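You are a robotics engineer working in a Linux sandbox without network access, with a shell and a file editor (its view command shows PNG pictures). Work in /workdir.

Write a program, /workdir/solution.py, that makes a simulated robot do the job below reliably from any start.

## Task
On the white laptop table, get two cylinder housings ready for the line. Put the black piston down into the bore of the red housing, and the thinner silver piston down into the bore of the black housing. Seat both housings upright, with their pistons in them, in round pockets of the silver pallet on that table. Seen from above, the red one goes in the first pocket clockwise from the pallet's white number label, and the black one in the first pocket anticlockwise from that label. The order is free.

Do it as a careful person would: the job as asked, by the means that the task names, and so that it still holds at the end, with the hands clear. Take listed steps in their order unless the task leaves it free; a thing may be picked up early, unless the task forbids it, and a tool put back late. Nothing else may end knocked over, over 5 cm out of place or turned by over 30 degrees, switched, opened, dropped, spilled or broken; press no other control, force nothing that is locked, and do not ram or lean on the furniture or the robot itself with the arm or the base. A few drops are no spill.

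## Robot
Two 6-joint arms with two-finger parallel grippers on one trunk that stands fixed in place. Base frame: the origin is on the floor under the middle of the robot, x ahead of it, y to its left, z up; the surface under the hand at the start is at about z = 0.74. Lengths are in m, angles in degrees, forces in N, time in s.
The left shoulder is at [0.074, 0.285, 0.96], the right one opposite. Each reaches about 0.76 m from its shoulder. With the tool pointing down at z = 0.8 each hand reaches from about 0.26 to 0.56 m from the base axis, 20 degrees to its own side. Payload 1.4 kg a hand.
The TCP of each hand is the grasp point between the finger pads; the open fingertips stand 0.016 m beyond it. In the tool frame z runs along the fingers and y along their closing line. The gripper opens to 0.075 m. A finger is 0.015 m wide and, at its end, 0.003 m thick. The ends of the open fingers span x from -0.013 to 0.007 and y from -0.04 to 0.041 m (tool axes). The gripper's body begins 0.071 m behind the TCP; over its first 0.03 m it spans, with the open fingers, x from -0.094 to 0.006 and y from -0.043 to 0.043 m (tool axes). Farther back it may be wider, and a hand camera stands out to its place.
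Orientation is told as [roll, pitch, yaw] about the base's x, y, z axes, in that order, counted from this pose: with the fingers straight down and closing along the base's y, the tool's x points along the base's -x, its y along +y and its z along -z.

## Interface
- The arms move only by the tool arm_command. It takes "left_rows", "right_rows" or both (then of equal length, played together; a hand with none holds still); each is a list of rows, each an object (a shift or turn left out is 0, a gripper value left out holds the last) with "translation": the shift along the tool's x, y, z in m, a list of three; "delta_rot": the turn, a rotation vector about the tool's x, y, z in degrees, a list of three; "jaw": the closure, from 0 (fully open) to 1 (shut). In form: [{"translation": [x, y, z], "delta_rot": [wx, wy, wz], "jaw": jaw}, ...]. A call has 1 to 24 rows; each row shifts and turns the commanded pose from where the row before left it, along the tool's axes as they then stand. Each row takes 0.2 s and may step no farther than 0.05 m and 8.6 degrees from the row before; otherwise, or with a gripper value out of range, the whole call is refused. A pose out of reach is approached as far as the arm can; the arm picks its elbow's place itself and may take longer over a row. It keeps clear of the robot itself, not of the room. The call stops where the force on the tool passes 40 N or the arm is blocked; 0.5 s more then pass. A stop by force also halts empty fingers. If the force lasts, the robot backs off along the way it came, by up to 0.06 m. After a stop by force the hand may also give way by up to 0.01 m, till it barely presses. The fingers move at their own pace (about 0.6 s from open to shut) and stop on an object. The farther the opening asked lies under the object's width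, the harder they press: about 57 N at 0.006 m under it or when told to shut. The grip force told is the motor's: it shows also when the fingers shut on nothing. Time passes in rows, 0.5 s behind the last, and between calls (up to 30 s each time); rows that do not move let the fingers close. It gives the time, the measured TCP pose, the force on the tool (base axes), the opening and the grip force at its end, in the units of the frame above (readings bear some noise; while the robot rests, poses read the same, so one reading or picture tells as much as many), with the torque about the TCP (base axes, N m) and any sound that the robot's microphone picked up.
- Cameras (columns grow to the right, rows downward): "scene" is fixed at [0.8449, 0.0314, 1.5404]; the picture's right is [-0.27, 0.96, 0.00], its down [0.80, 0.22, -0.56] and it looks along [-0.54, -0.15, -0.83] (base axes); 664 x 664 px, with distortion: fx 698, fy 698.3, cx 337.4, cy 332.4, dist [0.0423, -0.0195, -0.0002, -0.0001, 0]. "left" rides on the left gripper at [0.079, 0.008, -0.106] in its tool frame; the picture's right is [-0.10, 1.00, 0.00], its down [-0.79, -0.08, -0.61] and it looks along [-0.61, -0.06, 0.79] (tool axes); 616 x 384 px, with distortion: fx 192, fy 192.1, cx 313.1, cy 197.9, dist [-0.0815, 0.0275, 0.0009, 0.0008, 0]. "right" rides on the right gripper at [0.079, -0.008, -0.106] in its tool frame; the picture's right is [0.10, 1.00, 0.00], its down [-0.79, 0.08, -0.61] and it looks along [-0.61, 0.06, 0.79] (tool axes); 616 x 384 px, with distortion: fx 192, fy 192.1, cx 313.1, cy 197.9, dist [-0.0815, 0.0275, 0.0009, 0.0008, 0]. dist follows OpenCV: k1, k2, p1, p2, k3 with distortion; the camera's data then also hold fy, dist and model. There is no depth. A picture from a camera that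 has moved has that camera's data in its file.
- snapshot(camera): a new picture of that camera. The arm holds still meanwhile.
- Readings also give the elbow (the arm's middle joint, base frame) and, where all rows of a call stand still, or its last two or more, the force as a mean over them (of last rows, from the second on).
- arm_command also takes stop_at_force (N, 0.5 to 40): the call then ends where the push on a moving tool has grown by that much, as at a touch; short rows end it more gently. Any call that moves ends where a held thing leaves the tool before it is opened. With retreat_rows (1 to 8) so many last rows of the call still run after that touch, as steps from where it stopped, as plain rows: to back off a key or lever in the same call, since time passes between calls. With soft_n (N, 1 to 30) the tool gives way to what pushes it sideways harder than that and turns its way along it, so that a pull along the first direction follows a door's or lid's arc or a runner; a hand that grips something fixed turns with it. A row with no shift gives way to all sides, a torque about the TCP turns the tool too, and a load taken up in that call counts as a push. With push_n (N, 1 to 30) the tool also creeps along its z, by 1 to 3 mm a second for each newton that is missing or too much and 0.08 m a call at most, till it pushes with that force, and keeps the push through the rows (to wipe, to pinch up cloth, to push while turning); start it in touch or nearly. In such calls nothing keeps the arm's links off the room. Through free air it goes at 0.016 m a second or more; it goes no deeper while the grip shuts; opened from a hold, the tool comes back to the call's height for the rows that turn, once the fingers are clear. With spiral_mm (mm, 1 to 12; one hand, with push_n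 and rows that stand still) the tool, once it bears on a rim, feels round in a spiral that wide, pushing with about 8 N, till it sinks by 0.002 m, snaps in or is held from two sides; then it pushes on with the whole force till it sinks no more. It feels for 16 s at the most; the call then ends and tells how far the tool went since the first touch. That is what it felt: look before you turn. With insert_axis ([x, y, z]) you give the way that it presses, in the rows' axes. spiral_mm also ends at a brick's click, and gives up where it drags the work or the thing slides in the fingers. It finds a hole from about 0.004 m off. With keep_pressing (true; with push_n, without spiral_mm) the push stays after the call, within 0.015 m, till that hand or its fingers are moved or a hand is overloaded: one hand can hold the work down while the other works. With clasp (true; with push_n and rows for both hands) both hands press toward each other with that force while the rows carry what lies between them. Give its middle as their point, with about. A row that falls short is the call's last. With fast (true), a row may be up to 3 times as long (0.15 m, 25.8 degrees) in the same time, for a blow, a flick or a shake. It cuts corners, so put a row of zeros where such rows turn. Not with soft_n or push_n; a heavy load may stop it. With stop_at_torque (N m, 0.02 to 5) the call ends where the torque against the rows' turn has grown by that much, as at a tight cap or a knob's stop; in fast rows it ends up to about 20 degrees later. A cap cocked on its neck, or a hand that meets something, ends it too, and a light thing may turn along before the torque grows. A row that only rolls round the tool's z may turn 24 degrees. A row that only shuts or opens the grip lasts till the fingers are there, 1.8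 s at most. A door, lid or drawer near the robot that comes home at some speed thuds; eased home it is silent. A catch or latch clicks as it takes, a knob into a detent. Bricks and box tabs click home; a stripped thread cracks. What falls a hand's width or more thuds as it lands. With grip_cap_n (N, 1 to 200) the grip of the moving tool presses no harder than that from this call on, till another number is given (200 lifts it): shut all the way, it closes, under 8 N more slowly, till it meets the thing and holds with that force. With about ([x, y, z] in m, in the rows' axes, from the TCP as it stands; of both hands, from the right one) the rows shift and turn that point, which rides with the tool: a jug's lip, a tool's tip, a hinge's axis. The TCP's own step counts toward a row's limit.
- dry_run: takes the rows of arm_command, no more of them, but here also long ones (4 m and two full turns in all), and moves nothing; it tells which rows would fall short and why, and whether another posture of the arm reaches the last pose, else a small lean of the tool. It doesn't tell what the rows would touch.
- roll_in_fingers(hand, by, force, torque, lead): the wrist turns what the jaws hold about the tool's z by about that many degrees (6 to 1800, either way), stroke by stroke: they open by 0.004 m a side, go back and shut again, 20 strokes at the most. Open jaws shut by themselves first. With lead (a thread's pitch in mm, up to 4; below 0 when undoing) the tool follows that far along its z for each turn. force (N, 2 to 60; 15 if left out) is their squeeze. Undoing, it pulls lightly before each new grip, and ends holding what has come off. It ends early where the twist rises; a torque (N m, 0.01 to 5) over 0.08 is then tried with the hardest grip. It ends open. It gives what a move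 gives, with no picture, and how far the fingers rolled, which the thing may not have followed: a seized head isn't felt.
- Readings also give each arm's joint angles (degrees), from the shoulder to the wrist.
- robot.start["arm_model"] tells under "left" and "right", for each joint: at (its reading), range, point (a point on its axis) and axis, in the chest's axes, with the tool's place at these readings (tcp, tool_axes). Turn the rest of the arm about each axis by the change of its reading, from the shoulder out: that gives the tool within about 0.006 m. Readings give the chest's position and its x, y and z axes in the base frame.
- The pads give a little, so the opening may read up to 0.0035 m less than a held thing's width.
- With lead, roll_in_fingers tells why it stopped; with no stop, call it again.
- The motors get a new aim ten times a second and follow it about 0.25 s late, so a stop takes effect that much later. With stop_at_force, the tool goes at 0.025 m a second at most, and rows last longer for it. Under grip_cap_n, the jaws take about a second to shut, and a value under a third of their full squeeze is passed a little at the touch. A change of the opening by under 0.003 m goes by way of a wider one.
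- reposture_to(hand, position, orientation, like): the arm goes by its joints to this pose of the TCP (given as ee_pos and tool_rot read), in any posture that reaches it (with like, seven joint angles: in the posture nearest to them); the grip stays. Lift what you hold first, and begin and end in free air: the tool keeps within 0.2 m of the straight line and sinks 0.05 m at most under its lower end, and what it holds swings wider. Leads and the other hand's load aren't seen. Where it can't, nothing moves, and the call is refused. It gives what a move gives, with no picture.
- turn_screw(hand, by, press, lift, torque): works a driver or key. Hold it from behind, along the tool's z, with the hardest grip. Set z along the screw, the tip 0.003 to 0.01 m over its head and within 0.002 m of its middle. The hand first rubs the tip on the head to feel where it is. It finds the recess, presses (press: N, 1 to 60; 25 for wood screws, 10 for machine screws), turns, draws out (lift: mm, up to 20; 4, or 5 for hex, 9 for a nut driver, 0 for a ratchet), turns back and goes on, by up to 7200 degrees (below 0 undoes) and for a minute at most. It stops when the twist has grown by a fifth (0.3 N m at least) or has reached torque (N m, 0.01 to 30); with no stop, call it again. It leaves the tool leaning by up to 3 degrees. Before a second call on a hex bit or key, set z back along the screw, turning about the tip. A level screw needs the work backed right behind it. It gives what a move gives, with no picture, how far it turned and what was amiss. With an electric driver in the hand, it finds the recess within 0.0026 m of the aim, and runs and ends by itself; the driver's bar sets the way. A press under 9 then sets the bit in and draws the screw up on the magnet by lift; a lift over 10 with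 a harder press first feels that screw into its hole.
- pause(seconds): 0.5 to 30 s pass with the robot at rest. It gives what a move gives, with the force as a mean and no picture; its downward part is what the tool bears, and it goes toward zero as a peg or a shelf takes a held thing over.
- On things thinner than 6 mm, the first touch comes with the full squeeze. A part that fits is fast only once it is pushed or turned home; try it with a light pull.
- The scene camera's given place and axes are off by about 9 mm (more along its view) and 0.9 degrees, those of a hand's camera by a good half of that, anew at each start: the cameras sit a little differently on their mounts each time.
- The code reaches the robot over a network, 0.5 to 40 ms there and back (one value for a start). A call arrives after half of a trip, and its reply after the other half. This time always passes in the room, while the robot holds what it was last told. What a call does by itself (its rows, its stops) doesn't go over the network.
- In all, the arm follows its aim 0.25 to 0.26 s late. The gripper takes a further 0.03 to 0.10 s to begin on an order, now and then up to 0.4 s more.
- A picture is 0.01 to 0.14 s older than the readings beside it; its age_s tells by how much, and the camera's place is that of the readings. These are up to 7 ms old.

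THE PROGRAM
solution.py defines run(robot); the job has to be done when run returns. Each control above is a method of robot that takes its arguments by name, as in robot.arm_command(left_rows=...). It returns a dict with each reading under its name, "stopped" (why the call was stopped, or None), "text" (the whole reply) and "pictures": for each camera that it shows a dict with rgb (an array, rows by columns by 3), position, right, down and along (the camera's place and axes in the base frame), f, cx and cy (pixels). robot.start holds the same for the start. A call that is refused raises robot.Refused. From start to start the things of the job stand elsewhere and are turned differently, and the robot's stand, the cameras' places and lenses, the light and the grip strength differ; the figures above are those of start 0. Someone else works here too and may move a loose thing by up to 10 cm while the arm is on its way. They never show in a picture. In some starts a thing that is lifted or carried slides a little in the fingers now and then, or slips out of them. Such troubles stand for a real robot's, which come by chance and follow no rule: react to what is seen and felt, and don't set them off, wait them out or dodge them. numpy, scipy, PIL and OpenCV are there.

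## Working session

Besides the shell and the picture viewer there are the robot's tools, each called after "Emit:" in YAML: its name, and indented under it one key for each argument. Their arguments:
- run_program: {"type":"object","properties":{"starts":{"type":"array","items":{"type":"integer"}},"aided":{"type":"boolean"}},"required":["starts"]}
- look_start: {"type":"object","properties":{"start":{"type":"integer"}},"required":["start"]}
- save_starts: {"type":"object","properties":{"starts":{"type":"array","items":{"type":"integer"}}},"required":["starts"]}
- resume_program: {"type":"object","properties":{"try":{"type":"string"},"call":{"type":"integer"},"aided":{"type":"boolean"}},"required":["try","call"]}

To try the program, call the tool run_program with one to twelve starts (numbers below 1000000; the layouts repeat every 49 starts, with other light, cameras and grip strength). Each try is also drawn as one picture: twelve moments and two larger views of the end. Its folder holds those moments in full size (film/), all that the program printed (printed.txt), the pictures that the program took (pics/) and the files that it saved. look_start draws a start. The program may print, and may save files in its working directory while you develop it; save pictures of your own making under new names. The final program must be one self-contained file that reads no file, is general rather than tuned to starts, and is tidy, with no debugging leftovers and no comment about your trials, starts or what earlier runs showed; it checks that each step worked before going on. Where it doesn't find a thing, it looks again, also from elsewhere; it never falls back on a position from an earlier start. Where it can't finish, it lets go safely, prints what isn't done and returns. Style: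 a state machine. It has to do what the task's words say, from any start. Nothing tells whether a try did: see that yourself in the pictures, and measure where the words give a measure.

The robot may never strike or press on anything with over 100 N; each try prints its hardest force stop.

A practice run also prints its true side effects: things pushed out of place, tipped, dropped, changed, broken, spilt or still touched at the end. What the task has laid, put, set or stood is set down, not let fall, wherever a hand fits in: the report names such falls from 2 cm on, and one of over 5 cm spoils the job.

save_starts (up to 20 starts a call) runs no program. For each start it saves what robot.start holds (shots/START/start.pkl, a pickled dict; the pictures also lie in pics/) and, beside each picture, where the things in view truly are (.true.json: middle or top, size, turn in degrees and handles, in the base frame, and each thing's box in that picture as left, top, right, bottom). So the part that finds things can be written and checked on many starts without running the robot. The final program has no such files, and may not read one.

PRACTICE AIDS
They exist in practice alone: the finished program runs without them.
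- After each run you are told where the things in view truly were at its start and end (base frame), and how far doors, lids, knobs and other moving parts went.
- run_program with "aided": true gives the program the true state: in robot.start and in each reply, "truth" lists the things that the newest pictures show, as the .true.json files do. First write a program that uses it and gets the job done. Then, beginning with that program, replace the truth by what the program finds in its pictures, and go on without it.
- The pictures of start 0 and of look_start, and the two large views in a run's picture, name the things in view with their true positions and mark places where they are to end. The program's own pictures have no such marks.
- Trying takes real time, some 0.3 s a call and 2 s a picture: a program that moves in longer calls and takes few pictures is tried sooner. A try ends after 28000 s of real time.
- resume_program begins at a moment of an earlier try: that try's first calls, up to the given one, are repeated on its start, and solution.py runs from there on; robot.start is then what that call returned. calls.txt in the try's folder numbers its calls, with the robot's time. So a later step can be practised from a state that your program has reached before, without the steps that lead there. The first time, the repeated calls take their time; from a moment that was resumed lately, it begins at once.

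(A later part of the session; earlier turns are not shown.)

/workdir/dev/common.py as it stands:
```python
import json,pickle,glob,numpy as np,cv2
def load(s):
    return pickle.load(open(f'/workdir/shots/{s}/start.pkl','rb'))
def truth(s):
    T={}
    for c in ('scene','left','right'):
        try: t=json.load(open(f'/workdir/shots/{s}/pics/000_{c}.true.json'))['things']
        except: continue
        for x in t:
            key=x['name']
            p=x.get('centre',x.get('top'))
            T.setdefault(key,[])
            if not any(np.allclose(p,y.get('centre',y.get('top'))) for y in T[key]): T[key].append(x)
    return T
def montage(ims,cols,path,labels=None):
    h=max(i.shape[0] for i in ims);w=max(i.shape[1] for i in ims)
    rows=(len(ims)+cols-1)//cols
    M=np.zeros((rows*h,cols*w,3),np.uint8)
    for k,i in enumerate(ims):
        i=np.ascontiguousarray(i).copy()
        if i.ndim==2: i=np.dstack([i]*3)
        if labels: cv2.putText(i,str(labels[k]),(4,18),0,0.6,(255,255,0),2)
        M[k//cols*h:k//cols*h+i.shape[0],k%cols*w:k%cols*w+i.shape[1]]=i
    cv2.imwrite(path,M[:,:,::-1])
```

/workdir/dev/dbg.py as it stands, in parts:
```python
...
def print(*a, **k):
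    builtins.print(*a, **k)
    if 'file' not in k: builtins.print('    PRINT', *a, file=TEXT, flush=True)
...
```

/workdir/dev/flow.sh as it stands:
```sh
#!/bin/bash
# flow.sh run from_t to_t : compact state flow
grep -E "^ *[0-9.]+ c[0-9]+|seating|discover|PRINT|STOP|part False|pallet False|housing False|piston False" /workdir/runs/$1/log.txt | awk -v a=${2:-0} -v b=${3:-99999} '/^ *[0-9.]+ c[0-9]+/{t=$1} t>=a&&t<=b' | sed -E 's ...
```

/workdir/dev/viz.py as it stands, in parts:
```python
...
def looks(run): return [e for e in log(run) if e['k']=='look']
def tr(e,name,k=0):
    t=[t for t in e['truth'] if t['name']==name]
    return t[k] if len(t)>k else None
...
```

Emit:
run_program:
  starts: [229,231,232,233,235,236,237,238,239,240,242,243]
  aided: true

```text
start 229: the program ran to its end; ended at 193 s after 139 calls; force stops 0; side effects: none; picture: runs/038_start229/film.png
truly, at the start (base frame, m): large piston middle [0.653, -0.081, 0.752], turned -10.0 degrees; housing red top [0.548, -0.145, 0.743], turned 95.0 degrees; small piston middle [0.542, -0.251, 0.752], turned 101.0 degrees; housing black top [0.421, -0.148, 0.743], turned -50.0 degrees; large-bore housing middle [0.548, -0.145, 0.752], turned 85.0 degrees; fourth pocket of pallet 04 top [0.301, 0.03, 0.776], turned -45.0 degrees; small-bore housing middle [0.421, -0.148, 0.752], turned 44.0 degrees; second pocket of pallet 04 top [0.379, 0.109, 0.776], turned -45.0 degrees; network plug tab middle [0.308, -0.215, 0.765], turned to -0.0 degrees (shut 0.0, open 18.0); network plug middle [0.309, -0.214, 0.754], turned -137.0 degrees; carrier pallet middle [0.317, 0.093, 0.757], turned -45.0 degrees; laptop middle [0.192, -0.378, 0.752], turned -137.0 degrees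; large-bore housing middle [0.481, -0.339, 0.752], turned 135.0 degrees; laptop lid middle [0.323, -0.518, 0.869], turned to 125.1 degrees (shut 0.0, open 135.0); network lead middle [0.479, -0.046, 0.745]
truly, at the end (base frame, m): large piston middle [0.299, 0.031, 0.791], turned 36.0 degrees; housing red top [0.3, 0.03, 0.779], turned 130.0 degrees; small piston middle [0.378, 0.111, 0.791], turned 147.0 degrees; housing black top [0.378, 0.11, 0.779], turned -18.0 degrees; large-bore housing middle [0.299, 0.031, 0.788], turned 120.0 degrees; fourth pocket of pallet 04 top [0.301, 0.03, 0.776], turned -45.0 degrees; small-bore housing middle [0.378, 0.11, 0.788], turned 76.0 degrees; second pocket of pallet 04 top [0.379, 0.109, 0.776], turned -45.0 degrees; laptop lid middle [0.323, -0.518, 0.869], turned to 125.1 degrees (shut 0.0, open 135.0); laptop middle [0.192, -0.378, 0.752], turned -137.0 degrees; network plug tab middle [0.308, -0.215, 0.765], turned to -0.0 degrees (shut 0.0, open 18.0); network plug middle [0.309, -0.214, 0.754], turned -137.0 degrees; large-bore housing middle [0.481, -0.339, 0.752], turned 135.0 degrees
truly, parts that move: network plug tab turns from 0 (shut) to 18 (open) degrees: -0 at the start, -0 to -0 on the way, -0 at the end; laptop lid turns from 0 (shut) to 135 (open) degrees: 125.1 at the start, 125.1 to 125.1 on the way, 125.1 at the end; air pressure knob turns from 0 (shut) to 240 (open) degrees: 180 at the start, 180 to 180 on the way, 180 at the end
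Done: both housings are in their pockets, each with its piston.

start 231: the program ran to its end; ended at 192 s after 139 calls; force stops 0; side effects: none; picture: runs/038_start231/film.png
truly, at the start (base frame, m): large piston middle [0.612, -0.346, 0.752], turned -111.0 degrees; housing red top [0.557, -0.273, 0.743], turned -88.0 degrees; small piston middle [0.52, -0.32, 0.752], turned 149.0 degrees; housing black top [0.468, -0.226, 0.743], turned -126.0 degrees; large-bore housing middle [0.557, -0.273, 0.752], turned -98.0 degrees; fourth pocket of pallet 04 top [0.393, 0.02, 0.777], turned 174.0 degrees; small-bore housing middle [0.468, -0.226, 0.752], turned -32.0 degrees; second pocket of pallet 04 top [0.382, -0.091, 0.777], turned 174.0 degrees; carrier pallet middle [0.421, -0.04, 0.76], turned 174.0 degrees; laptop middle [0.263, -0.448, 0.752], turned -137.0 degrees; laptop lid middle [0.394, -0.588, 0.869], turned to 125.1 degrees (shut 0.0, open 135.0); network plug middle [0.379, -0.285, 0.754], turned -137.0 degrees; network lead middle [0.549, -0.116, 0.745]; large-bore housing middle [0.552, -0.41, 0.752], turned 135.0 degrees; charging lead middle [0.405, -0.689, 0.745]
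truly, at the end (base frame, m): large piston middle [0.392, 0.019, 0.792], turned -68.0 degrees; housing red top [0.393, 0.019, 0.78], turned -48.0 degrees; small piston middle [0.382, -0.091, 0.792], turned 177.0 degrees; housing black top [0.382, -0.091, 0.78], turned -82.0 degrees; large-bore housing middle [0.393, 0.019, 0.789], turned -58.0 degrees; fourth pocket of pallet 04 top [0.394, 0.02, 0.777], turned 174.0 degrees; small-bore housing middle [0.382, -0.091, 0.789], turned 12.0 degrees; second pocket of pallet 04 top [0.383, -0.091, 0.777], turned 174.0 degrees; laptop lid middle [0.394, -0.588, 0.869], turned to 125.1 degrees (shut 0.0, open 135.0); laptop middle [0.263, -0.448, 0.752], turned -137.0 degrees; network plug tab middle [0.379, -0.285, 0.765], turned to -0.0 degrees (shut 0.0, open 18.0); network plug middle [0.379, -0.285, 0.754], turned -137.0 degrees
truly, parts that move: laptop lid turns from 0 (shut) to 135 (open) degrees: 125.1 at the start, 125.1 to 125.1 on the way, 125.1 at the end; air pressure knob turns from 0 (shut) to 240 (open) degrees: 180 at the start, 180 to 180 on the way, 180 at the end; network plug tab turns from 0 (shut) to 18 (open) degrees: -0 at the start, -0 to -0 on the way, -0 at the end
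Done: both housings are in their pockets, each with its piston.

start 232: the program ran to its end; ended at 194 s after 140 calls; force stops 0; side effects: none; picture: runs/038_start232/film.png
truly, at the start (base frame, m): large piston middle [0.655, -0.207, 0.752], turned 73.0 degrees; housing red top [0.624, -0.284, 0.743], turned -128.0 degrees; small piston middle [0.555, -0.308, 0.752], turned 168.0 degrees; housing black top [0.418, -0.237, 0.744], turned 133.0 degrees; large-bore housing middle [0.624, -0.284, 0.752], turned -138.0 degrees; fourth pocket of pallet 04 top [0.339, -0.176, 0.777], turned -43.0 degrees; small-bore housing middle [0.418, -0.236, 0.754], turned -133.0 degrees; second pocket of pallet 04 top [0.415, -0.095, 0.777], turned -43.0 degrees; carrier pallet middle [0.352, -0.112, 0.76], turned -43.0 degrees; network plug tab middle [0.379, -0.285, 0.765], turned to -0.0 degrees (shut 0.0, open 18.0); network plug middle [0.379, -0.285, 0.754], turned -137.0 degrees; laptop middle [0.263, -0.448, 0.752], turned -137.0 degrees; laptop lid middle [0.394, -0.588, 0.869], turned to 125.1 degrees (shut 0.0, open 135.0); network lead middle [0.55, -0.117, 0.745]; large-bore housing middle [0.552, -0.41, 0.752], turned 135.0 degrees
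truly, at the end (base frame, m): large piston middle [0.343, -0.173, 0.792], turned 96.0 degrees; housing red top [0.343, -0.173, 0.78], turned -58.0 degrees; small piston middle [0.418, -0.092, 0.792], turned -159.0 degrees; housing black top [0.418, -0.092, 0.78], turned 70.0 degrees; large-bore housing middle [0.343, -0.173, 0.789], turned -68.0 degrees; fourth pocket of pallet 04 top [0.343, -0.174, 0.777], turned -43.0 degrees; small-bore housing middle [0.418, -0.092, 0.789], turned 164.0 degrees; second pocket of pallet 04 top [0.418, -0.092, 0.777], turned -43.0 degrees; laptop lid middle [0.394, -0.588, 0.868], turned to 125.3 degrees (shut 0.0, open 135.0); laptop middle [0.263, -0.448, 0.752], turned -137.0 degrees; network plug tab middle [0.379, -0.285, 0.765], turned to -0.0 degrees (shut 0.0, open 18.0); network plug middle [0.379, -0.285, 0.754], turned -137.0 degrees
truly, parts that move: network plug tab turns from 0 (shut) to 18 (open) degrees: -0 at the start, -0 to -0 on the way, -0 at the end; laptop lid turns from 0 (shut) to 135 (open) degrees: 125.1 at the start, 125.1 to 125.3 on the way, 125.3 at the end; air pressure knob turns from 0 (shut) to 240 (open) degrees: 180 at the start, 180 to 180 on the way, 180 at the end
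Done: both housings are in their pockets, each with its piston.

start 233: the program ran to its end; ended at 208 s after 144 calls; force stops 0; side effects: none; picture: runs/038_start233/film.png
truly, at the start (base frame, m): large piston middle [0.598, -0.219, 0.752], turned -113.0 degrees; housing red top [0.502, -0.321, 0.743], turned -73.0 degrees; small piston middle [0.413, -0.338, 0.752], turned 108.0 degrees; housing black top [0.336, -0.22, 0.743], turned 26.0 degrees; large-bore housing middle [0.502, -0.321, 0.752], turned -83.0 degrees; fourth pocket of pallet 04 top [0.246, 0.074, 0.777], turned -134.0 degrees; small-bore housing middle [0.336, -0.22, 0.752], turned 120.0 degrees; second pocket of pallet 04 top [0.327, -0.003, 0.777], turned -134.0 degrees; carrier pallet middle [0.31, 0.06, 0.76], turned -134.0 degrees; network plug tab middle [0.273, -0.25, 0.765], turned to -0.0 degrees (shut 0.0, open 18.0); network plug middle [0.273, -0.25, 0.754], turned -137.0 degrees; network lead middle [0.443, -0.081, 0.745]; laptop lid middle [0.288, -0.553, 0.869], turned to 125.1 degrees (shut 0.0, open 135.0); laptop middle [0.157, -0.413, 0.752], turned -137.0 degrees; large-bore housing middle [0.445, -0.375, 0.752], turned 135.0 degrees
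truly, at the end (base frame, m): large piston middle [0.245, 0.073, 0.792], turned -34.0 degrees; housing red top [0.246, 0.074, 0.78], turned -5.0 degrees; small piston middle [0.326, -0.003, 0.792], turned 168.0 degrees; housing black top [0.326, -0.003, 0.78], turned 107.0 degrees; large-bore housing middle [0.246, 0.074, 0.789], turned -15.0 degrees; fourth pocket of pallet 04 top [0.246, 0.074, 0.777], turned -134.0 degrees; small-bore housing middle [0.326, -0.003, 0.789], turned -159.0 degrees; second pocket of pallet 04 top [0.327, -0.002, 0.777], turned -134.0 degrees; laptop lid middle [0.288, -0.553, 0.869], turned to 125.1 degrees (shut 0.0, open 135.0); laptop middle [0.157, -0.413, 0.752], turned -137.0 degrees; network plug tab middle [0.273, -0.25, 0.765], turned to -0.0 degrees (shut 0.0, open 18.0); network plug middle [0.273, -0.25, 0.754], turned -137.0 degrees; large-bore housing middle [0.445, -0.375, 0.752], turned 135.0 degrees
truly, parts that move: network plug tab turns from 0 (shut) to 18 (open) degrees: -0 at the start, -0 to -0 on the way, -0 at the end; laptop lid turns from 0 (shut) to 135 (open) degrees: 125.1 at the start, 125.1 to 125.1 on the way, 125.1 at the end; air pressure knob turns from 0 (shut) to 240 (open) degrees: 180 at the start, 180 to 180 on the way, 180 at the end
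Done: both housings are in their pockets, each with its piston.

start 235: the program ran to its end; ended at 211 s after 155 calls; force stops 1, the hardest at 40 N; side effects: none; picture: runs/038_start235/film.png
truly, at the start (base frame, m): large piston middle [0.672, -0.223, 0.752], turned -2.0 degrees; housing red top [0.534, -0.227, 0.743], turned -63.0 degrees; small piston middle [0.511, -0.327, 0.752], turned -142.0 degrees; housing black top [0.369, -0.217, 0.743], turned 74.0 degrees; large-bore housing middle [0.534, -0.227, 0.752], turned -73.0 degrees; fourth pocket of pallet 04 top [0.385, 0.018, 0.777], turned 134.0 degrees; small-bore housing middle [0.369, -0.217, 0.752], turned 168.0 degrees; second pocket of pallet 04 top [0.304, -0.059, 0.777], turned 134.0 degrees; carrier pallet middle [0.368, -0.045, 0.76], turned 134.0 degrees; network plug tab middle [0.308, -0.285, 0.765], turned to -0.0 degrees (shut 0.0, open 18.0); network plug middle [0.309, -0.285, 0.754], turned -137.0 degrees; network lead middle [0.479, -0.116, 0.746]; laptop middle [0.192, -0.448, 0.752], turned -137.0 degrees; large-bore housing middle [0.481, -0.41, 0.752], turned 135.0 degrees; laptop lid middle [0.323, -0.588, 0.869], turned to 125.1 degrees (shut 0.0, open 135.0)
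truly, at the end (base frame, m): large piston middle [0.384, 0.017, 0.792], turned 39.0 degrees; housing red top [0.384, 0.017, 0.78], turned -28.0 degrees; small piston middle [0.304, -0.059, 0.792], turned -96.0 degrees; housing black top [0.304, -0.059, 0.78], turned 21.0 degrees; large-bore housing middle [0.384, 0.017, 0.789], turned -38.0 degrees; fourth pocket of pallet 04 top [0.385, 0.018, 0.777], turned 134.0 degrees; small-bore housing middle [0.304, -0.059, 0.789], turned 115.0 degrees; second pocket of pallet 04 top [0.304, -0.059, 0.777], turned 134.0 degrees; laptop lid middle [0.335, -0.545, 0.867], turned to 126.3 degrees (shut 0.0, open 135.0); laptop middle [0.191, -0.416, 0.752], turned -132.0 degrees; network plug tab middle [0.292, -0.243, 0.765], turned to -0.0 degrees (shut 0.0, open 18.0); network plug middle [0.293, -0.243, 0.754], turned -132.0 degrees; large-bore housing middle [0.481, -0.41, 0.752], turned 135.0 degrees
truly, parts that move: network plug tab turns from 0 (shut) to 18 (open) degrees: -0 at the start, -0 to -0 on the way, -0 at the end; laptop lid turns from 0 (shut) to 135 (open) degrees: 125.1 at the start, 125.1 to 126.3 on the way, 126.3 at the end; air pressure knob turns from 0 (shut) to 240 (open) degrees: 180 at the start, 180 to 180 on the way, 180 at the end
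grip: stopped in row 1 (right hand): the force on the tool passed its limit at 40 N (the readings are from after the stop); the commanded pose is now the measured one
Done: both housings are in their pockets, each with its piston.

start 236: the program ran to its end; ended at 199 s after 144 calls; force stops 0; side effects: none; picture: runs/038_start236/film.png
truly, at the start (base frame, m): large piston middle [0.617, -0.307, 0.752], turned -141.0 degrees; housing red top [0.638, -0.143, 0.743], turned 14.0 degrees; small piston middle [0.585, -0.261, 0.752], turned 42.0 degrees; housing black top [0.568, -0.329, 0.743], turned 22.0 degrees; large-bore housing middle [0.638, -0.143, 0.752], turned 4.0 degrees; fourth pocket of pallet 04 top [0.364, 0.111, 0.777], turned -161.0 degrees; small-bore housing middle [0.568, -0.329, 0.752], turned 116.0 degrees; second pocket of pallet 04 top [0.4, 0.006, 0.777], turned -161.0 degrees; network plug tab middle [0.344, -0.25, 0.765], turned to -0.0 degrees (shut 0.0, open 18.0); laptop lid middle [0.358, -0.553, 0.869], turned to 125.1 degrees (shut 0.0, open 135.0); network plug middle [0.344, -0.25, 0.754], turned -137.0 degrees; laptop middle [0.228, -0.413, 0.752], turned -137.0 degrees; carrier pallet middle [0.414, 0.069, 0.76], turned -161.0 degrees; large-bore housing middle [0.516, -0.375, 0.752], turned 135.0 degrees; network lead middle [0.514, -0.081, 0.745]
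truly, at the end (base frame, m): large piston middle [0.363, 0.112, 0.792], turned -91.0 degrees; housing red top [0.364, 0.111, 0.78], turned 58.0 degrees; small piston middle [0.4, 0.006, 0.792], turned 75.0 degrees; housing black top [0.4, 0.007, 0.78], turned 66.0 degrees; large-bore housing middle [0.364, 0.111, 0.789], turned 48.0 degrees; fourth pocket of pallet 04 top [0.364, 0.111, 0.777], turned -161.0 degrees; small-bore housing middle [0.4, 0.007, 0.789], turned 160.0 degrees; second pocket of pallet 04 top [0.4, 0.006, 0.777], turned -161.0 degrees; laptop lid middle [0.358, -0.553, 0.869], turned to 125.1 degrees (shut 0.0, open 135.0); laptop middle [0.228, -0.413, 0.752], turned -137.0 degrees; network plug tab middle [0.344, -0.25, 0.765], turned to -0.0 degrees (shut 0.0, open 18.0); network plug middle [0.344, -0.25, 0.754], turned -137.0 degrees
truly, parts that move: network plug tab turns from 0 (shut) to 18 (open) degrees: -0 at the start, -0 to -0 on the way, -0 at the end; laptop lid turns from 0 (shut) to 135 (open) degrees: 125.1 at the start, 125.1 to 125.1 on the way, 125.1 at the end; air pressure knob turns from 0 (shut) to 240 (open) degrees: 180 at the start, 180 to 180 on the way, 180 at the end
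Done: both housings are in their pockets, each with its piston.

start 237: the program ran to its end; ended at 202 s after 148 calls; force stops 0; side effects: none; picture: runs/038_start237/film.png
truly, at the start (base frame, m): large piston middle [0.7, -0.181, 0.752], turned 85.0 degrees; housing red top [0.61, -0.229, 0.743], turned 82.0 degrees; small piston middle [0.536, -0.201, 0.752], turned -98.0 degrees; housing black top [0.49, -0.17, 0.743], turned 119.0 degrees; large-bore housing middle [0.61, -0.229, 0.752], turned 72.0 degrees; fourth pocket of pallet 04 top [0.345, 0.035, 0.777], turned 162.0 degrees; small-bore housing middle [0.49, -0.17, 0.752], turned -147.0 degrees; second pocket of pallet 04 top [0.311, -0.071, 0.777], turned 162.0 degrees; network plug tab middle [0.379, -0.215, 0.765], turned to -0.0 degrees (shut 0.0, open 18.0); network plug middle [0.379, -0.214, 0.754], turned -137.0 degrees; carrier pallet middle [0.36, -0.029, 0.76], turned 162.0 degrees; laptop middle [0.263, -0.378, 0.752], turned -137.0 degrees; laptop lid middle [0.394, -0.518, 0.869], turned to 125.1 degrees (shut 0.0, open 135.0); large-bore housing middle [0.552, -0.339, 0.752], turned 135.0 degrees; network lead middle [0.549, -0.046, 0.745]
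truly, at the end (base frame, m): large piston middle [0.344, 0.034, 0.792], turned 113.0 degrees; housing red top [0.344, 0.034, 0.78], turned 108.0 degrees; small piston middle [0.31, -0.071, 0.792], turned -58.0 degrees; housing black top [0.31, -0.071, 0.78], turned 153.0 degrees; large-bore housing middle [0.344, 0.034, 0.789], turned 98.0 degrees; fourth pocket of pallet 04 top [0.345, 0.035, 0.777], turned 162.0 degrees; small-bore housing middle [0.31, -0.071, 0.789], turned -113.0 degrees; second pocket of pallet 04 top [0.311, -0.071, 0.777], turned 162.0 degrees; laptop lid middle [0.394, -0.518, 0.869], turned to 125.1 degrees (shut 0.0, open 135.0); laptop middle [0.263, -0.378, 0.752], turned -137.0 degrees; network plug tab middle [0.379, -0.215, 0.765], turned to -0.0 degrees (shut 0.0, open 18.0)
truly, parts that move: network plug tab turns from 0 (shut) to 18 (open) degrees: -0 at the start, -0 to -0 on the way, -0 at the end; laptop lid turns from 0 (shut) to 135 (open) degrees: 125.1 at the start, 125.1 to 125.1 on the way, 125.1 at the end; air pressure knob turns from 0 (shut) to 240 (open) degrees: 180 at the start, 180 to 180 on the way, 180 at the end
Done: both housings are in their pockets, each with its piston.

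start 238: the program ran to its end; ended at 402 s after 246 calls; force stops 0; side effects: none; picture: runs/038_start238/film.png
truly, at the start (base frame, m): large piston middle [0.726, -0.059, 0.752], turned -19.0 degrees; housing red top [0.646, -0.111, 0.743], turned -135.0 degrees; small piston middle [0.52, -0.387, 0.752], turned 127.0 degrees; housing black top [0.588, -0.289, 0.743], turned 161.0 degrees; large-bore housing middle [0.646, -0.111, 0.752], turned -145.0 degrees; fourth pocket of pallet 04 top [0.441, 0.016, 0.777], turned -47.0 degrees; small-bore housing middle [0.588, -0.289, 0.752], turned -106.0 degrees; second pocket of pallet 04 top [0.522, 0.092, 0.777], turned -47.0 degrees; network plug tab middle [0.379, -0.215, 0.765], turned to -0.0 degrees (shut 0.0, open 18.0); network plug middle [0.379, -0.214, 0.754], turned -137.0 degrees; laptop middle [0.263, -0.378, 0.752], turned -137.0 degrees; laptop lid middle [0.394, -0.518, 0.869], turned to 125.1 degrees (shut 0.0, open 135.0); large-bore housing middle [0.552, -0.339, 0.752], turned 135.0 degrees; network lead middle [0.549, -0.046, 0.745]; carrier pallet middle [0.458, 0.079, 0.76], turned -47.0 degrees; charging lead middle [0.405, -0.618, 0.745]
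truly, at the end (base frame, m): large piston middle [0.443, 0.016, 0.792], turned -13.0 degrees; housing red top [0.442, 0.016, 0.78], turned -118.0 degrees; small piston middle [0.524, 0.094, 0.792], turned 106.0 degrees; housing black top [0.524, 0.094, 0.78], turned -122.0 degrees; large-bore housing middle [0.442, 0.016, 0.789], turned -128.0 degrees; fourth pocket of pallet 04 top [0.443, 0.017, 0.777], turned -46.0 degrees; small-bore housing middle [0.524, 0.094, 0.789], turned -28.0 degrees; second pocket of pallet 04 top [0.523, 0.094, 0.777], turned -46.0 degrees; laptop lid middle [0.394, -0.518, 0.868], turned to 125.6 degrees (shut 0.0, open 135.0); laptop middle [0.263, -0.378, 0.752], turned -137.0 degrees; network plug tab middle [0.379, -0.215, 0.765], turned to -0.0 degrees (shut 0.0, open 18.0)
truly, parts that move: network plug tab turns from 0 (shut) to 18 (open) degrees: -0 at the start, -0 to -0 on the way, -0 at the end; laptop lid turns from 0 (shut) to 135 (open) degrees: 125.1 at the start, 82 to 125.6 on the way, 125.6 at the end; air pressure knob turns from 0 (shut) to 240 (open) degrees: 180 at the start, 180 to 180 on the way, 180 at the end
Done: both housings are in their pockets, each with its piston.

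start 239: the program ran to its end; ended at 293 s after 180 calls; force stops 0; side effects: none; picture: runs/038_start239/film.png
truly, at the start (base frame, m): large piston middle [0.681, -0.257, 0.752], turned 155.0 degrees; housing red top [0.59, -0.295, 0.743], turned 39.0 degrees; small piston middle [0.518, -0.48, 0.752], turned -155.0 degrees; housing black top [0.459, -0.245, 0.743], turned -116.0 degrees; large-bore housing middle [0.59, -0.295, 0.752], turned 29.0 degrees; fourth pocket of pallet 04 top [0.415, 0.091, 0.777], turned 130.0 degrees; small-bore housing middle [0.459, -0.245, 0.752], turned -22.0 degrees; second pocket of pallet 04 top [0.33, 0.02, 0.777], turned 130.0 degrees; carrier pallet middle [0.394, 0.029, 0.76], turned 130.0 degrees; laptop middle [0.263, -0.448, 0.752], turned -137.0 degrees; network plug tab middle [0.379, -0.285, 0.765], turned to -0.0 degrees (shut 0.0, open 18.0); network plug middle [0.379, -0.285, 0.754], turned -137.0 degrees; laptop lid middle [0.394, -0.588, 0.869], turned to 125.1 degrees (shut 0.0, open 135.0); large-bore housing middle [0.552, -0.41, 0.752], turned 135.0 degrees; charging plug middle [0.27, -0.632, 0.752], turned -137.0 degrees; network lead middle [0.549, -0.116, 0.745]
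truly, at the end (base frame, m): large piston middle [0.414, 0.09, 0.792], turned -161.0 degrees; housing red top [0.415, 0.091, 0.78], turned 84.0 degrees; small piston middle [0.329, 0.019, 0.792], turned -158.0 degrees; housing black top [0.329, 0.019, 0.78], turned -59.0 degrees; large-bore housing middle [0.415, 0.091, 0.789], turned 74.0 degrees; fourth pocket of pallet 04 top [0.415, 0.091, 0.777], turned 130.0 degrees; small-bore housing middle [0.329, 0.019, 0.789], turned 35.0 degrees; second pocket of pallet 04 top [0.33, 0.02, 0.777], turned 130.0 degrees; laptop lid middle [0.396, -0.59, 0.866], turned to 126.8 degrees (shut 0.0, open 135.0); laptop middle [0.263, -0.448, 0.752], turned -137.0 degrees; network plug tab middle [0.379, -0.285, 0.765], turned to -0.0 degrees (shut 0.0, open 18.0); network plug middle [0.379, -0.285, 0.754], turned -137.0 degrees
truly, parts that move: network plug tab turns from 0 (shut) to 18 (open) degrees: -0 at the start, -0 to -0 on the way, -0 at the end; laptop lid turns from 0 (shut) to 135 (open) degrees: 125.1 at the start, 80 to 126.8 on the way, 126.8 at the end; air pressure knob turns from 0 (shut) to 240 (open) degrees: 180 at the start, 180 to 180 on the way, 180 at the end
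Done: both housings are in their pockets, each with its piston.

start 240: the program ran to its end; ended at 276 s after 185 calls; force stops 0; side effects: none; picture: runs/038_start240/film.png
truly, at the start (base frame, m): large piston middle [0.554, -0.272, 0.752], turned 47.0 degrees; housing red top [0.612, -0.131, 0.743], turned 105.0 degrees; small piston middle [0.511, -0.375, 0.752], turned 0.0 degrees; housing black top [0.4, -0.131, 0.75], turned -90.0 degrees; large-bore housing middle [0.612, -0.131, 0.752], turned 95.0 degrees; fourth pocket of pallet 04 top [0.456, 0.038, 0.777], turned 32.0 degrees; small-bore housing middle [0.4, -0.134, 0.759], turned 3.0 degrees; second pocket of pallet 04 top [0.398, 0.133, 0.777], turned 32.0 degrees; laptop lid middle [0.323, -0.518, 0.869], turned to 125.1 degrees (shut 0.0, open 135.0); carrier pallet middle [0.397, 0.068, 0.76], turned 32.0 degrees; laptop middle [0.192, -0.378, 0.752], turned -137.0 degrees; network plug tab middle [0.308, -0.215, 0.765], turned to -0.0 degrees (shut 0.0, open 18.0); network lead middle [0.481, -0.049, 0.746]; network plug middle [0.309, -0.214, 0.754], turned -137.0 degrees; large-bore housing middle [0.481, -0.339, 0.752], turned 135.0 degrees
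truly, at the end (base frame, m): large piston middle [0.456, 0.039, 0.792], turned 106.0 degrees; housing red top [0.456, 0.04, 0.78], turned 130.0 degrees; small piston middle [0.4, 0.134, 0.792], turned 104.0 degrees; housing black top [0.399, 0.134, 0.78], turned 26.0 degrees; large-bore housing middle [0.456, 0.04, 0.789], turned 120.0 degrees; fourth pocket of pallet 04 top [0.457, 0.04, 0.777], turned 31.0 degrees; small-bore housing middle [0.399, 0.134, 0.789], turned 120.0 degrees; second pocket of pallet 04 top [0.4, 0.135, 0.777], turned 31.0 degrees; laptop lid middle [0.323, -0.518, 0.868], turned to 125.6 degrees (shut 0.0, open 135.0); laptop middle [0.192, -0.378, 0.752], turned -137.0 degrees; network plug tab middle [0.308, -0.215, 0.765], turned to -0.0 degrees (shut 0.0, open 18.0); network plug middle [0.309, -0.214, 0.754], turned -137.0 degrees; large-bore housing middle [0.481, -0.339, 0.752], turned 135.0 degrees
truly, parts that move: laptop lid turns from 0 (shut) to 135 (open) degrees: 125.1 at the start, 125.1 to 125.6 on the way, 125.6 at the end; network plug tab turns from 0 (shut) to 18 (open) degrees: -0 at the start, -0 to -0 on the way, -0 at the end; air pressure knob turns from 0 (shut) to 240 (open) degrees: 180 at the start, 180 to 180 on the way, 180 at the end
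Done: both housings are in their pockets, each with its piston.

start 242: the program ran to its end; ended at 316 s after 204 calls; force stops 0; side effects: none; picture: runs/038_start242/film.png
truly, at the start (base frame, m): large piston middle [0.709, -0.217, 0.752], turned 174.0 degrees; housing red top [0.621, -0.339, 0.743], turned 120.0 degrees; small piston middle [0.519, -0.481, 0.752], turned 96.0 degrees; housing black top [0.377, -0.189, 0.743], turned 161.0 degrees; large-bore housing middle [0.621, -0.339, 0.752], turned 110.0 degrees; fourth pocket of pallet 04 top [0.437, 0.091, 0.777], turned 171.0 degrees; small-bore housing middle [0.377, -0.189, 0.752], turned -105.0 degrees; second pocket of pallet 04 top [0.419, -0.018, 0.777], turned 171.0 degrees; network plug tab middle [0.379, -0.285, 0.765], turned to -0.0 degrees (shut 0.0, open 18.0); network plug middle [0.379, -0.285, 0.754], turned -137.0 degrees; carrier pallet middle [0.462, 0.03, 0.76], turned 171.0 degrees; laptop middle [0.263, -0.448, 0.752], turned -137.0 degrees; laptop lid middle [0.394, -0.588, 0.869], turned to 125.1 degrees (shut 0.0, open 135.0); network lead middle [0.549, -0.116, 0.745]; large-bore housing middle [0.552, -0.41, 0.752], turned 135.0 degrees
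truly, at the end (base frame, m): large piston middle [0.438, 0.094, 0.792], turned -152.0 degrees; housing red top [0.439, 0.094, 0.78], turned 156.0 degrees; small piston middle [0.419, -0.015, 0.792], turned 95.0 degrees; housing black top [0.419, -0.015, 0.78], turned 158.0 degrees; large-bore housing middle [0.439, 0.094, 0.789], turned 146.0 degrees; fourth pocket of pallet 04 top [0.44, 0.094, 0.777], turned 169.0 degrees; small-bore housing middle [0.419, -0.015, 0.789], turned -108.0 degrees; second pocket of pallet 04 top [0.42, -0.015, 0.777], turned 169.0 degrees; laptop lid middle [0.395, -0.59, 0.867], turned to 126.2 degrees (shut 0.0, open 135.0); laptop middle [0.263, -0.448, 0.752], turned -137.0 degrees; network plug tab middle [0.379, -0.285, 0.765], turned to -0.0 degrees (shut 0.0, open 18.0); network plug middle [0.379, -0.285, 0.754], turned -137.0 degrees
truly, parts that move: network plug tab turns from 0 (shut) to 18 (open) degrees: -0 at the start, -0 to -0 on the way, -0 at the end; laptop lid turns from 0 (shut) to 135 (open) degrees: 125.1 at the start, 82.2 to 127 on the way, 126.2 at the end; air pressure knob turns from 0 (shut) to 240 (open) degrees: 180 at the start, 180 to 180 on the way, 180 at the end
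the red housing is not seated
Done: both housings are in their pockets, each with its piston.

start 243: the program ran to its end; ended at 288 s after 176 calls; force stops 0; side effects: none; picture: runs/038_start243/film.png
truly, at the start (base frame, m): large piston middle [0.624, -0.069, 0.752], turned -151.0 degrees; housing red top [0.637, -0.152, 0.743], turned 170.0 degrees; small piston middle [0.438, -0.416, 0.752], turned -40.0 degrees; housing black top [0.468, -0.095, 0.743], turned -85.0 degrees; large-bore housing middle [0.637, -0.152, 0.752], turned 160.0 degrees; fourth pocket of pallet 04 top [0.405, 0.142, 0.777], turned 134.0 degrees; small-bore housing middle [0.468, -0.095, 0.752], turned 9.0 degrees; second pocket of pallet 04 top [0.325, 0.065, 0.777], turned 134.0 degrees; carrier pallet middle [0.388, 0.078, 0.76], turned 134.0 degrees; network plug tab middle [0.308, -0.215, 0.765], turned to -0.0 degrees (shut 0.0, open 18.0); network plug middle [0.309, -0.214, 0.754], turned -137.0 degrees; large-bore housing middle [0.481, -0.339, 0.752], turned 135.0 degrees; laptop lid middle [0.323, -0.518, 0.869], turned to 125.1 degrees (shut 0.0, open 135.0); laptop middle [0.192, -0.378, 0.752], turned -137.0 degrees; network lead middle [0.479, -0.046, 0.745]; air pressure knob middle [0.751, 0.126, 0.943], turned to 180.0 degrees (shut 0.0, open 240.0)
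truly, at the end (base frame, m): large piston middle [0.405, 0.142, 0.792], turned -125.0 degrees; housing red top [0.405, 0.142, 0.78], turned -153.0 degrees; small piston middle [0.324, 0.065, 0.792], turned -9.0 degrees; housing black top [0.324, 0.065, 0.78], turned -58.0 degrees; large-bore housing middle [0.405, 0.142, 0.789], turned -163.0 degrees; fourth pocket of pallet 04 top [0.405, 0.142, 0.777], turned 134.0 degrees; small-bore housing middle [0.324, 0.065, 0.789], turned 36.0 degrees; second pocket of pallet 04 top [0.325, 0.066, 0.777], turned 134.0 degrees; laptop lid middle [0.324, -0.519, 0.868], turned to 125.9 degrees (shut 0.0, open 135.0); laptop middle [0.192, -0.378, 0.752], turned -137.0 degrees; network plug tab middle [0.308, -0.215, 0.765], turned to -0.0 degrees (shut 0.0, open 18.0); network plug middle [0.309, -0.214, 0.754], turned -137.0 degrees; large-bore housing middle [0.481, -0.339, 0.752], turned 135.0 degrees
truly, parts that move: network plug tab turns from 0 (shut) to 18 (open) degrees: -0 at the start, -0 to -0 on the way, -0 at the end; laptop lid turns from 0 (shut) to 135 (open) degrees: 125.1 at the start, 76.7 to 125.9 on the way, 125.9 at the end; air pressure knob turns from 0 (shut) to 240 (open) degrees: 180 at the start, 180 to 180 on the way, 180 at the end
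Done: both housings are in their pockets, each with its piston.
```

```bash
cd /workdir/dev; ./flow.sh 038_start235 | cut -c1-1800; echo; python - <<'EOF'
from viz import *
for e in looks('038_start235'):
    t=tr(e,'laptop');l=tr(e,'network lead');b=tr(e,'small-bore housing');p=tr(e,'network plug')
    print(e['n'],e['state'],e['part'],round(e['t']),t and t['centre'],p and p['centre'],l and l['centre'],b and (b['centre'],b['tilt']))
    if e['t']>110:break
EOF
./flow.sh 038_start242 | cut -c1-1800
```

```text
0 survey None r|disc True [539.1 -211. 740. ] 0|disc True [375. -199.2 740. ] 0|disc True [486.4 -393. 740. ] 0|disc True [677.3 -208.9 740. ] 0|disc True [516.7 -310.9 740. ] 0|7 choose None r|7 calibrate rh r|30 choose rh r|30 approach rh r|39 grip rh r|42 lift rh r|44 carry rh r|48 align rh r|53 land rh r|55 slide rh r|59 release rh r|62 inspect rh r|seating 0.61 TRUE [0. 0. 12.] t0|63 choose rh r|63 approach bh r|72 grip bh r|STOP/SOUND stopped in row 1 (right hand): the force on the tool passed its limit at 40 N (the readings are from after the stop); the commanded pose is now the measurone [] [0.4, 0.3, -0.2]|PRINT grip: stopped in row 1 (right hand): the force on the tool passed its limit at 40 N (the readings are from after the stop); the commanded pose is now the measurone|74 recover bh r|80 choose bh r|80 approach bh r|87 choose bh r|87 approach bh r|96 grip bh r|99 lift bh r|101 carry bh r|104 align bh r|109 land bh r|111 slide bh r|116 release bh r|119 inspect bh r|seating 0.63 TRUE [1. 1. 12.] t0|121 choose bh r|121 approach bp r|133 grip bp r|136 lift bp r|139 carry bp r|144 align bp r|150 land bp r|152 slide bp r|157 release bp r|160 inspect bp r|seating 0.78 TRUE [-1. -1. 12.] t0|161 choose bp r|161 approach sp r|173 grip sp r|175 lift sp r|177 carry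 sp r|182 align sp r|188 land sp r|189 slide sp r|194 release sp r|197 inspect sp r|seating 0.47 TRUE [0. 0. 12.] t0|198 choose sp r|198 inspect bp r|seating 0.69 TRUE [-1. -1. 12.] t0|201 choose bp r|201 finish None r|PRINT Done: both hs are in their pockets, each with its p.|

0 survey None 8 [0.192, -0.448, 0.752] [0.309, -0.285, 0.754] None ([0.369, -0.217, 0.752], 0)
1 calibrate red housing 24 None [0.309, -0.285, 0.754] [0.479, -0.116, 0.746] ([0.369, -0.217, 0.752], 0)
2 calibrate red housing 27 [0.192, -0.448, 0.752] [0.309, -0.285, 0.754] [0.479, -0.116, 0.746] ([0.369, -0.217, 0.752], 0)
3 calibrate red housing 30 None [0.309, -0.285, 0.754] [0.479, -0.116, 0.746] ([0.369, -0.217, 0.752], 0)
4 approach red housing 37 None [0.309, -0.285, 0.754] [0.479, -0.116, 0.746] ([0.369, -0.217, 0.752], 0)
5 approach red housing 39 None [0.309, -0.285, 0.754] [0.479, -0.116, 0.746] ([0.369, -0.217, 0.752], 0)
6 approach red housing 40 None [0.309, -0.285, 0.754] [0.479, -0.116, 0.746] ([0.369, -0.217, 0.752], 0)
7 lift red housing 45 None [0.309, -0.285, 0.754] [0.479, -0.116, 0.746] ([0.369, -0.217, 0.752], 0)
8 align red housing 49 None [0.309, -0.285, 0.754] [0.479, -0.116, 0.746] ([0.369, -0.217, 0.752], 0)
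9 align red housing 51 None [0.309, -0.285, 0.754] [0.479, -0.116, 0.746] ([0.369, -0.217, 0.752], 0)
10 inspect red housing 63 None [0.309, -0.285, 0.754] [0.479, -0.116, 0.746] ([0.369, -0.217, 0.752], 0)
11 approach black housing 70 [0.192, -0.448, 0.752] [0.309, -0.285, 0.754] [0.479, -0.116, 0.746] ([0.369, -0.217, 0.752], 0)
12 approach black housing 71 [0.192, -0.448, 0.752] [0.309, -0.285, 0.754] [0.479, -0.116, 0.746] ([0.369, -0.217, 0.752], 0)
13 approach black housing 72 [0.192, -0.448, 0.752] [0.309, -0.285, 0.754] [0.479, -0.116, 0.746] ([0.369, -0.217, 0.752], 0)
14 approach black housing 87 [0.192, -0.448, 0.752] [0.309, -0.285, 0.754] [0.482, -0.12, 0.746] ([0.37, -0.223, 0.758], 18)
15 approach black housing 93 [0.192, -0.448, 0.752] [0.309, -0.285, 0.754] [0.482, -0.12, 0.746] ([0.37, -0.223, 0.758], 18)
16 approach black housing 95 [0.192, -0.448, 0.752] [0.309, -0.285, 0.754] [0.482, -0.12, 0.746] ([0.37, -0.223, 0.758], 18)
17 approach black housing 96 [0.192, -0.448, 0.752] [0.309, -0.285, 0.754] [0.482, -0.12, 0.746] ([0.37, -0.223, 0.758], 18)
18 lift black housing 102 [0.192, -0.448, 0.752] [0.309, -0.285, 0.754] [0.484, -0.143, 0.773] ([0.355, -0.222, 0.808], 18)
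19 align black housing 106 [0.191, -0.416, 0.752] [0.293, -0.243, 0.754] [0.466, -0.099, 0.751] ([0.297, -0.06, 0.821], 9)
20 align black housing 107 [0.191, -0.416, 0.752] [0.293, -0.243, 0.754] [0.466, -0.099, 0.751] ([0.301, -0.061, 0.805], 10)
21 inspect black housing 121 [0.191, -0.416, 0.752] [0.293, -0.243, 0.754] [0.466, -0.099, 0.751] ([0.305, -0.058, 0.789], 0)
0 survey None r|disc True [628.2 -337. 740. ] 0|disc True [384.8 -184.7 740. ] 0|disc True [559. -406.9 740. ] 0|disc True [716.9 -215.8 740. ] 0|disc no|disc True [526.4 -477. 740. ] 0|8 choose None r|8 calibrate rh r|33 choose rh r|33 approach rh r|45 grip rh r|48 lift rh r|50 carry rh r|57 align rh r|62 land rh r|64 slide rh r|68 release rh r|71 inspect rh r|seating -0.48 TRUE [1. 1. 15.] t7|seating -0.62 TRUE [1. 1. 15.] t7|PRINT the rh is not seated|74 choose rh r|74 approach rh r|84 grip rh r|87 lift rh r|90 carry rh r|92 align rh r|95 land rh r|98 slide rh r|104 release rh r|107 inspect rh r|seating 0.54 TRUE [0. 0. 12.] t0|108 choose rh r|108 approach bh r|118 grip bh r|121 lift bh r|123 carry bh r|126 align bh r|130 land bh r|132 slide bh r|136 release bh r|139 inspect bh r|seating 0.62 TRUE [0. 0. 12.] t0|141 choose bh r|141 approach bp r|156 grip bp r|159 lift bp r|161 carry bp r|166 align bp r|173 land bp r|175 slide bp r|180 release bp r|182 inspect bp r|seating 0.52 TRUE [-1. 0. 12.] t0|184 choose bp r|184 examine sp r|193 choose sp r|193 tip_lid sp r|193 choose sp r|193 sight_lid sp r|200 swing_lid sp r|222 sight_lid sp r|227 choose sp r|227 approach sp r|242 grip sp r|245 lift sp r|248 carry sp r|257 align sp r|263 land sp r|265 slide sp r|270 release sp r|273 inspect sp r|seating 0.47 TRUE [-1. 0. 12.] t0|275 choose sp r|275 inspect bp r|seating 0.65 TRUE [-1. 0. 12.] t0|277 choose bp r|277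 sight_lid None r|288 swing_lid None r|308 sight_lid None r|312 choose None r|312 finish None r|PRINT Done: both hs are in their pockets, each with its p.|
```

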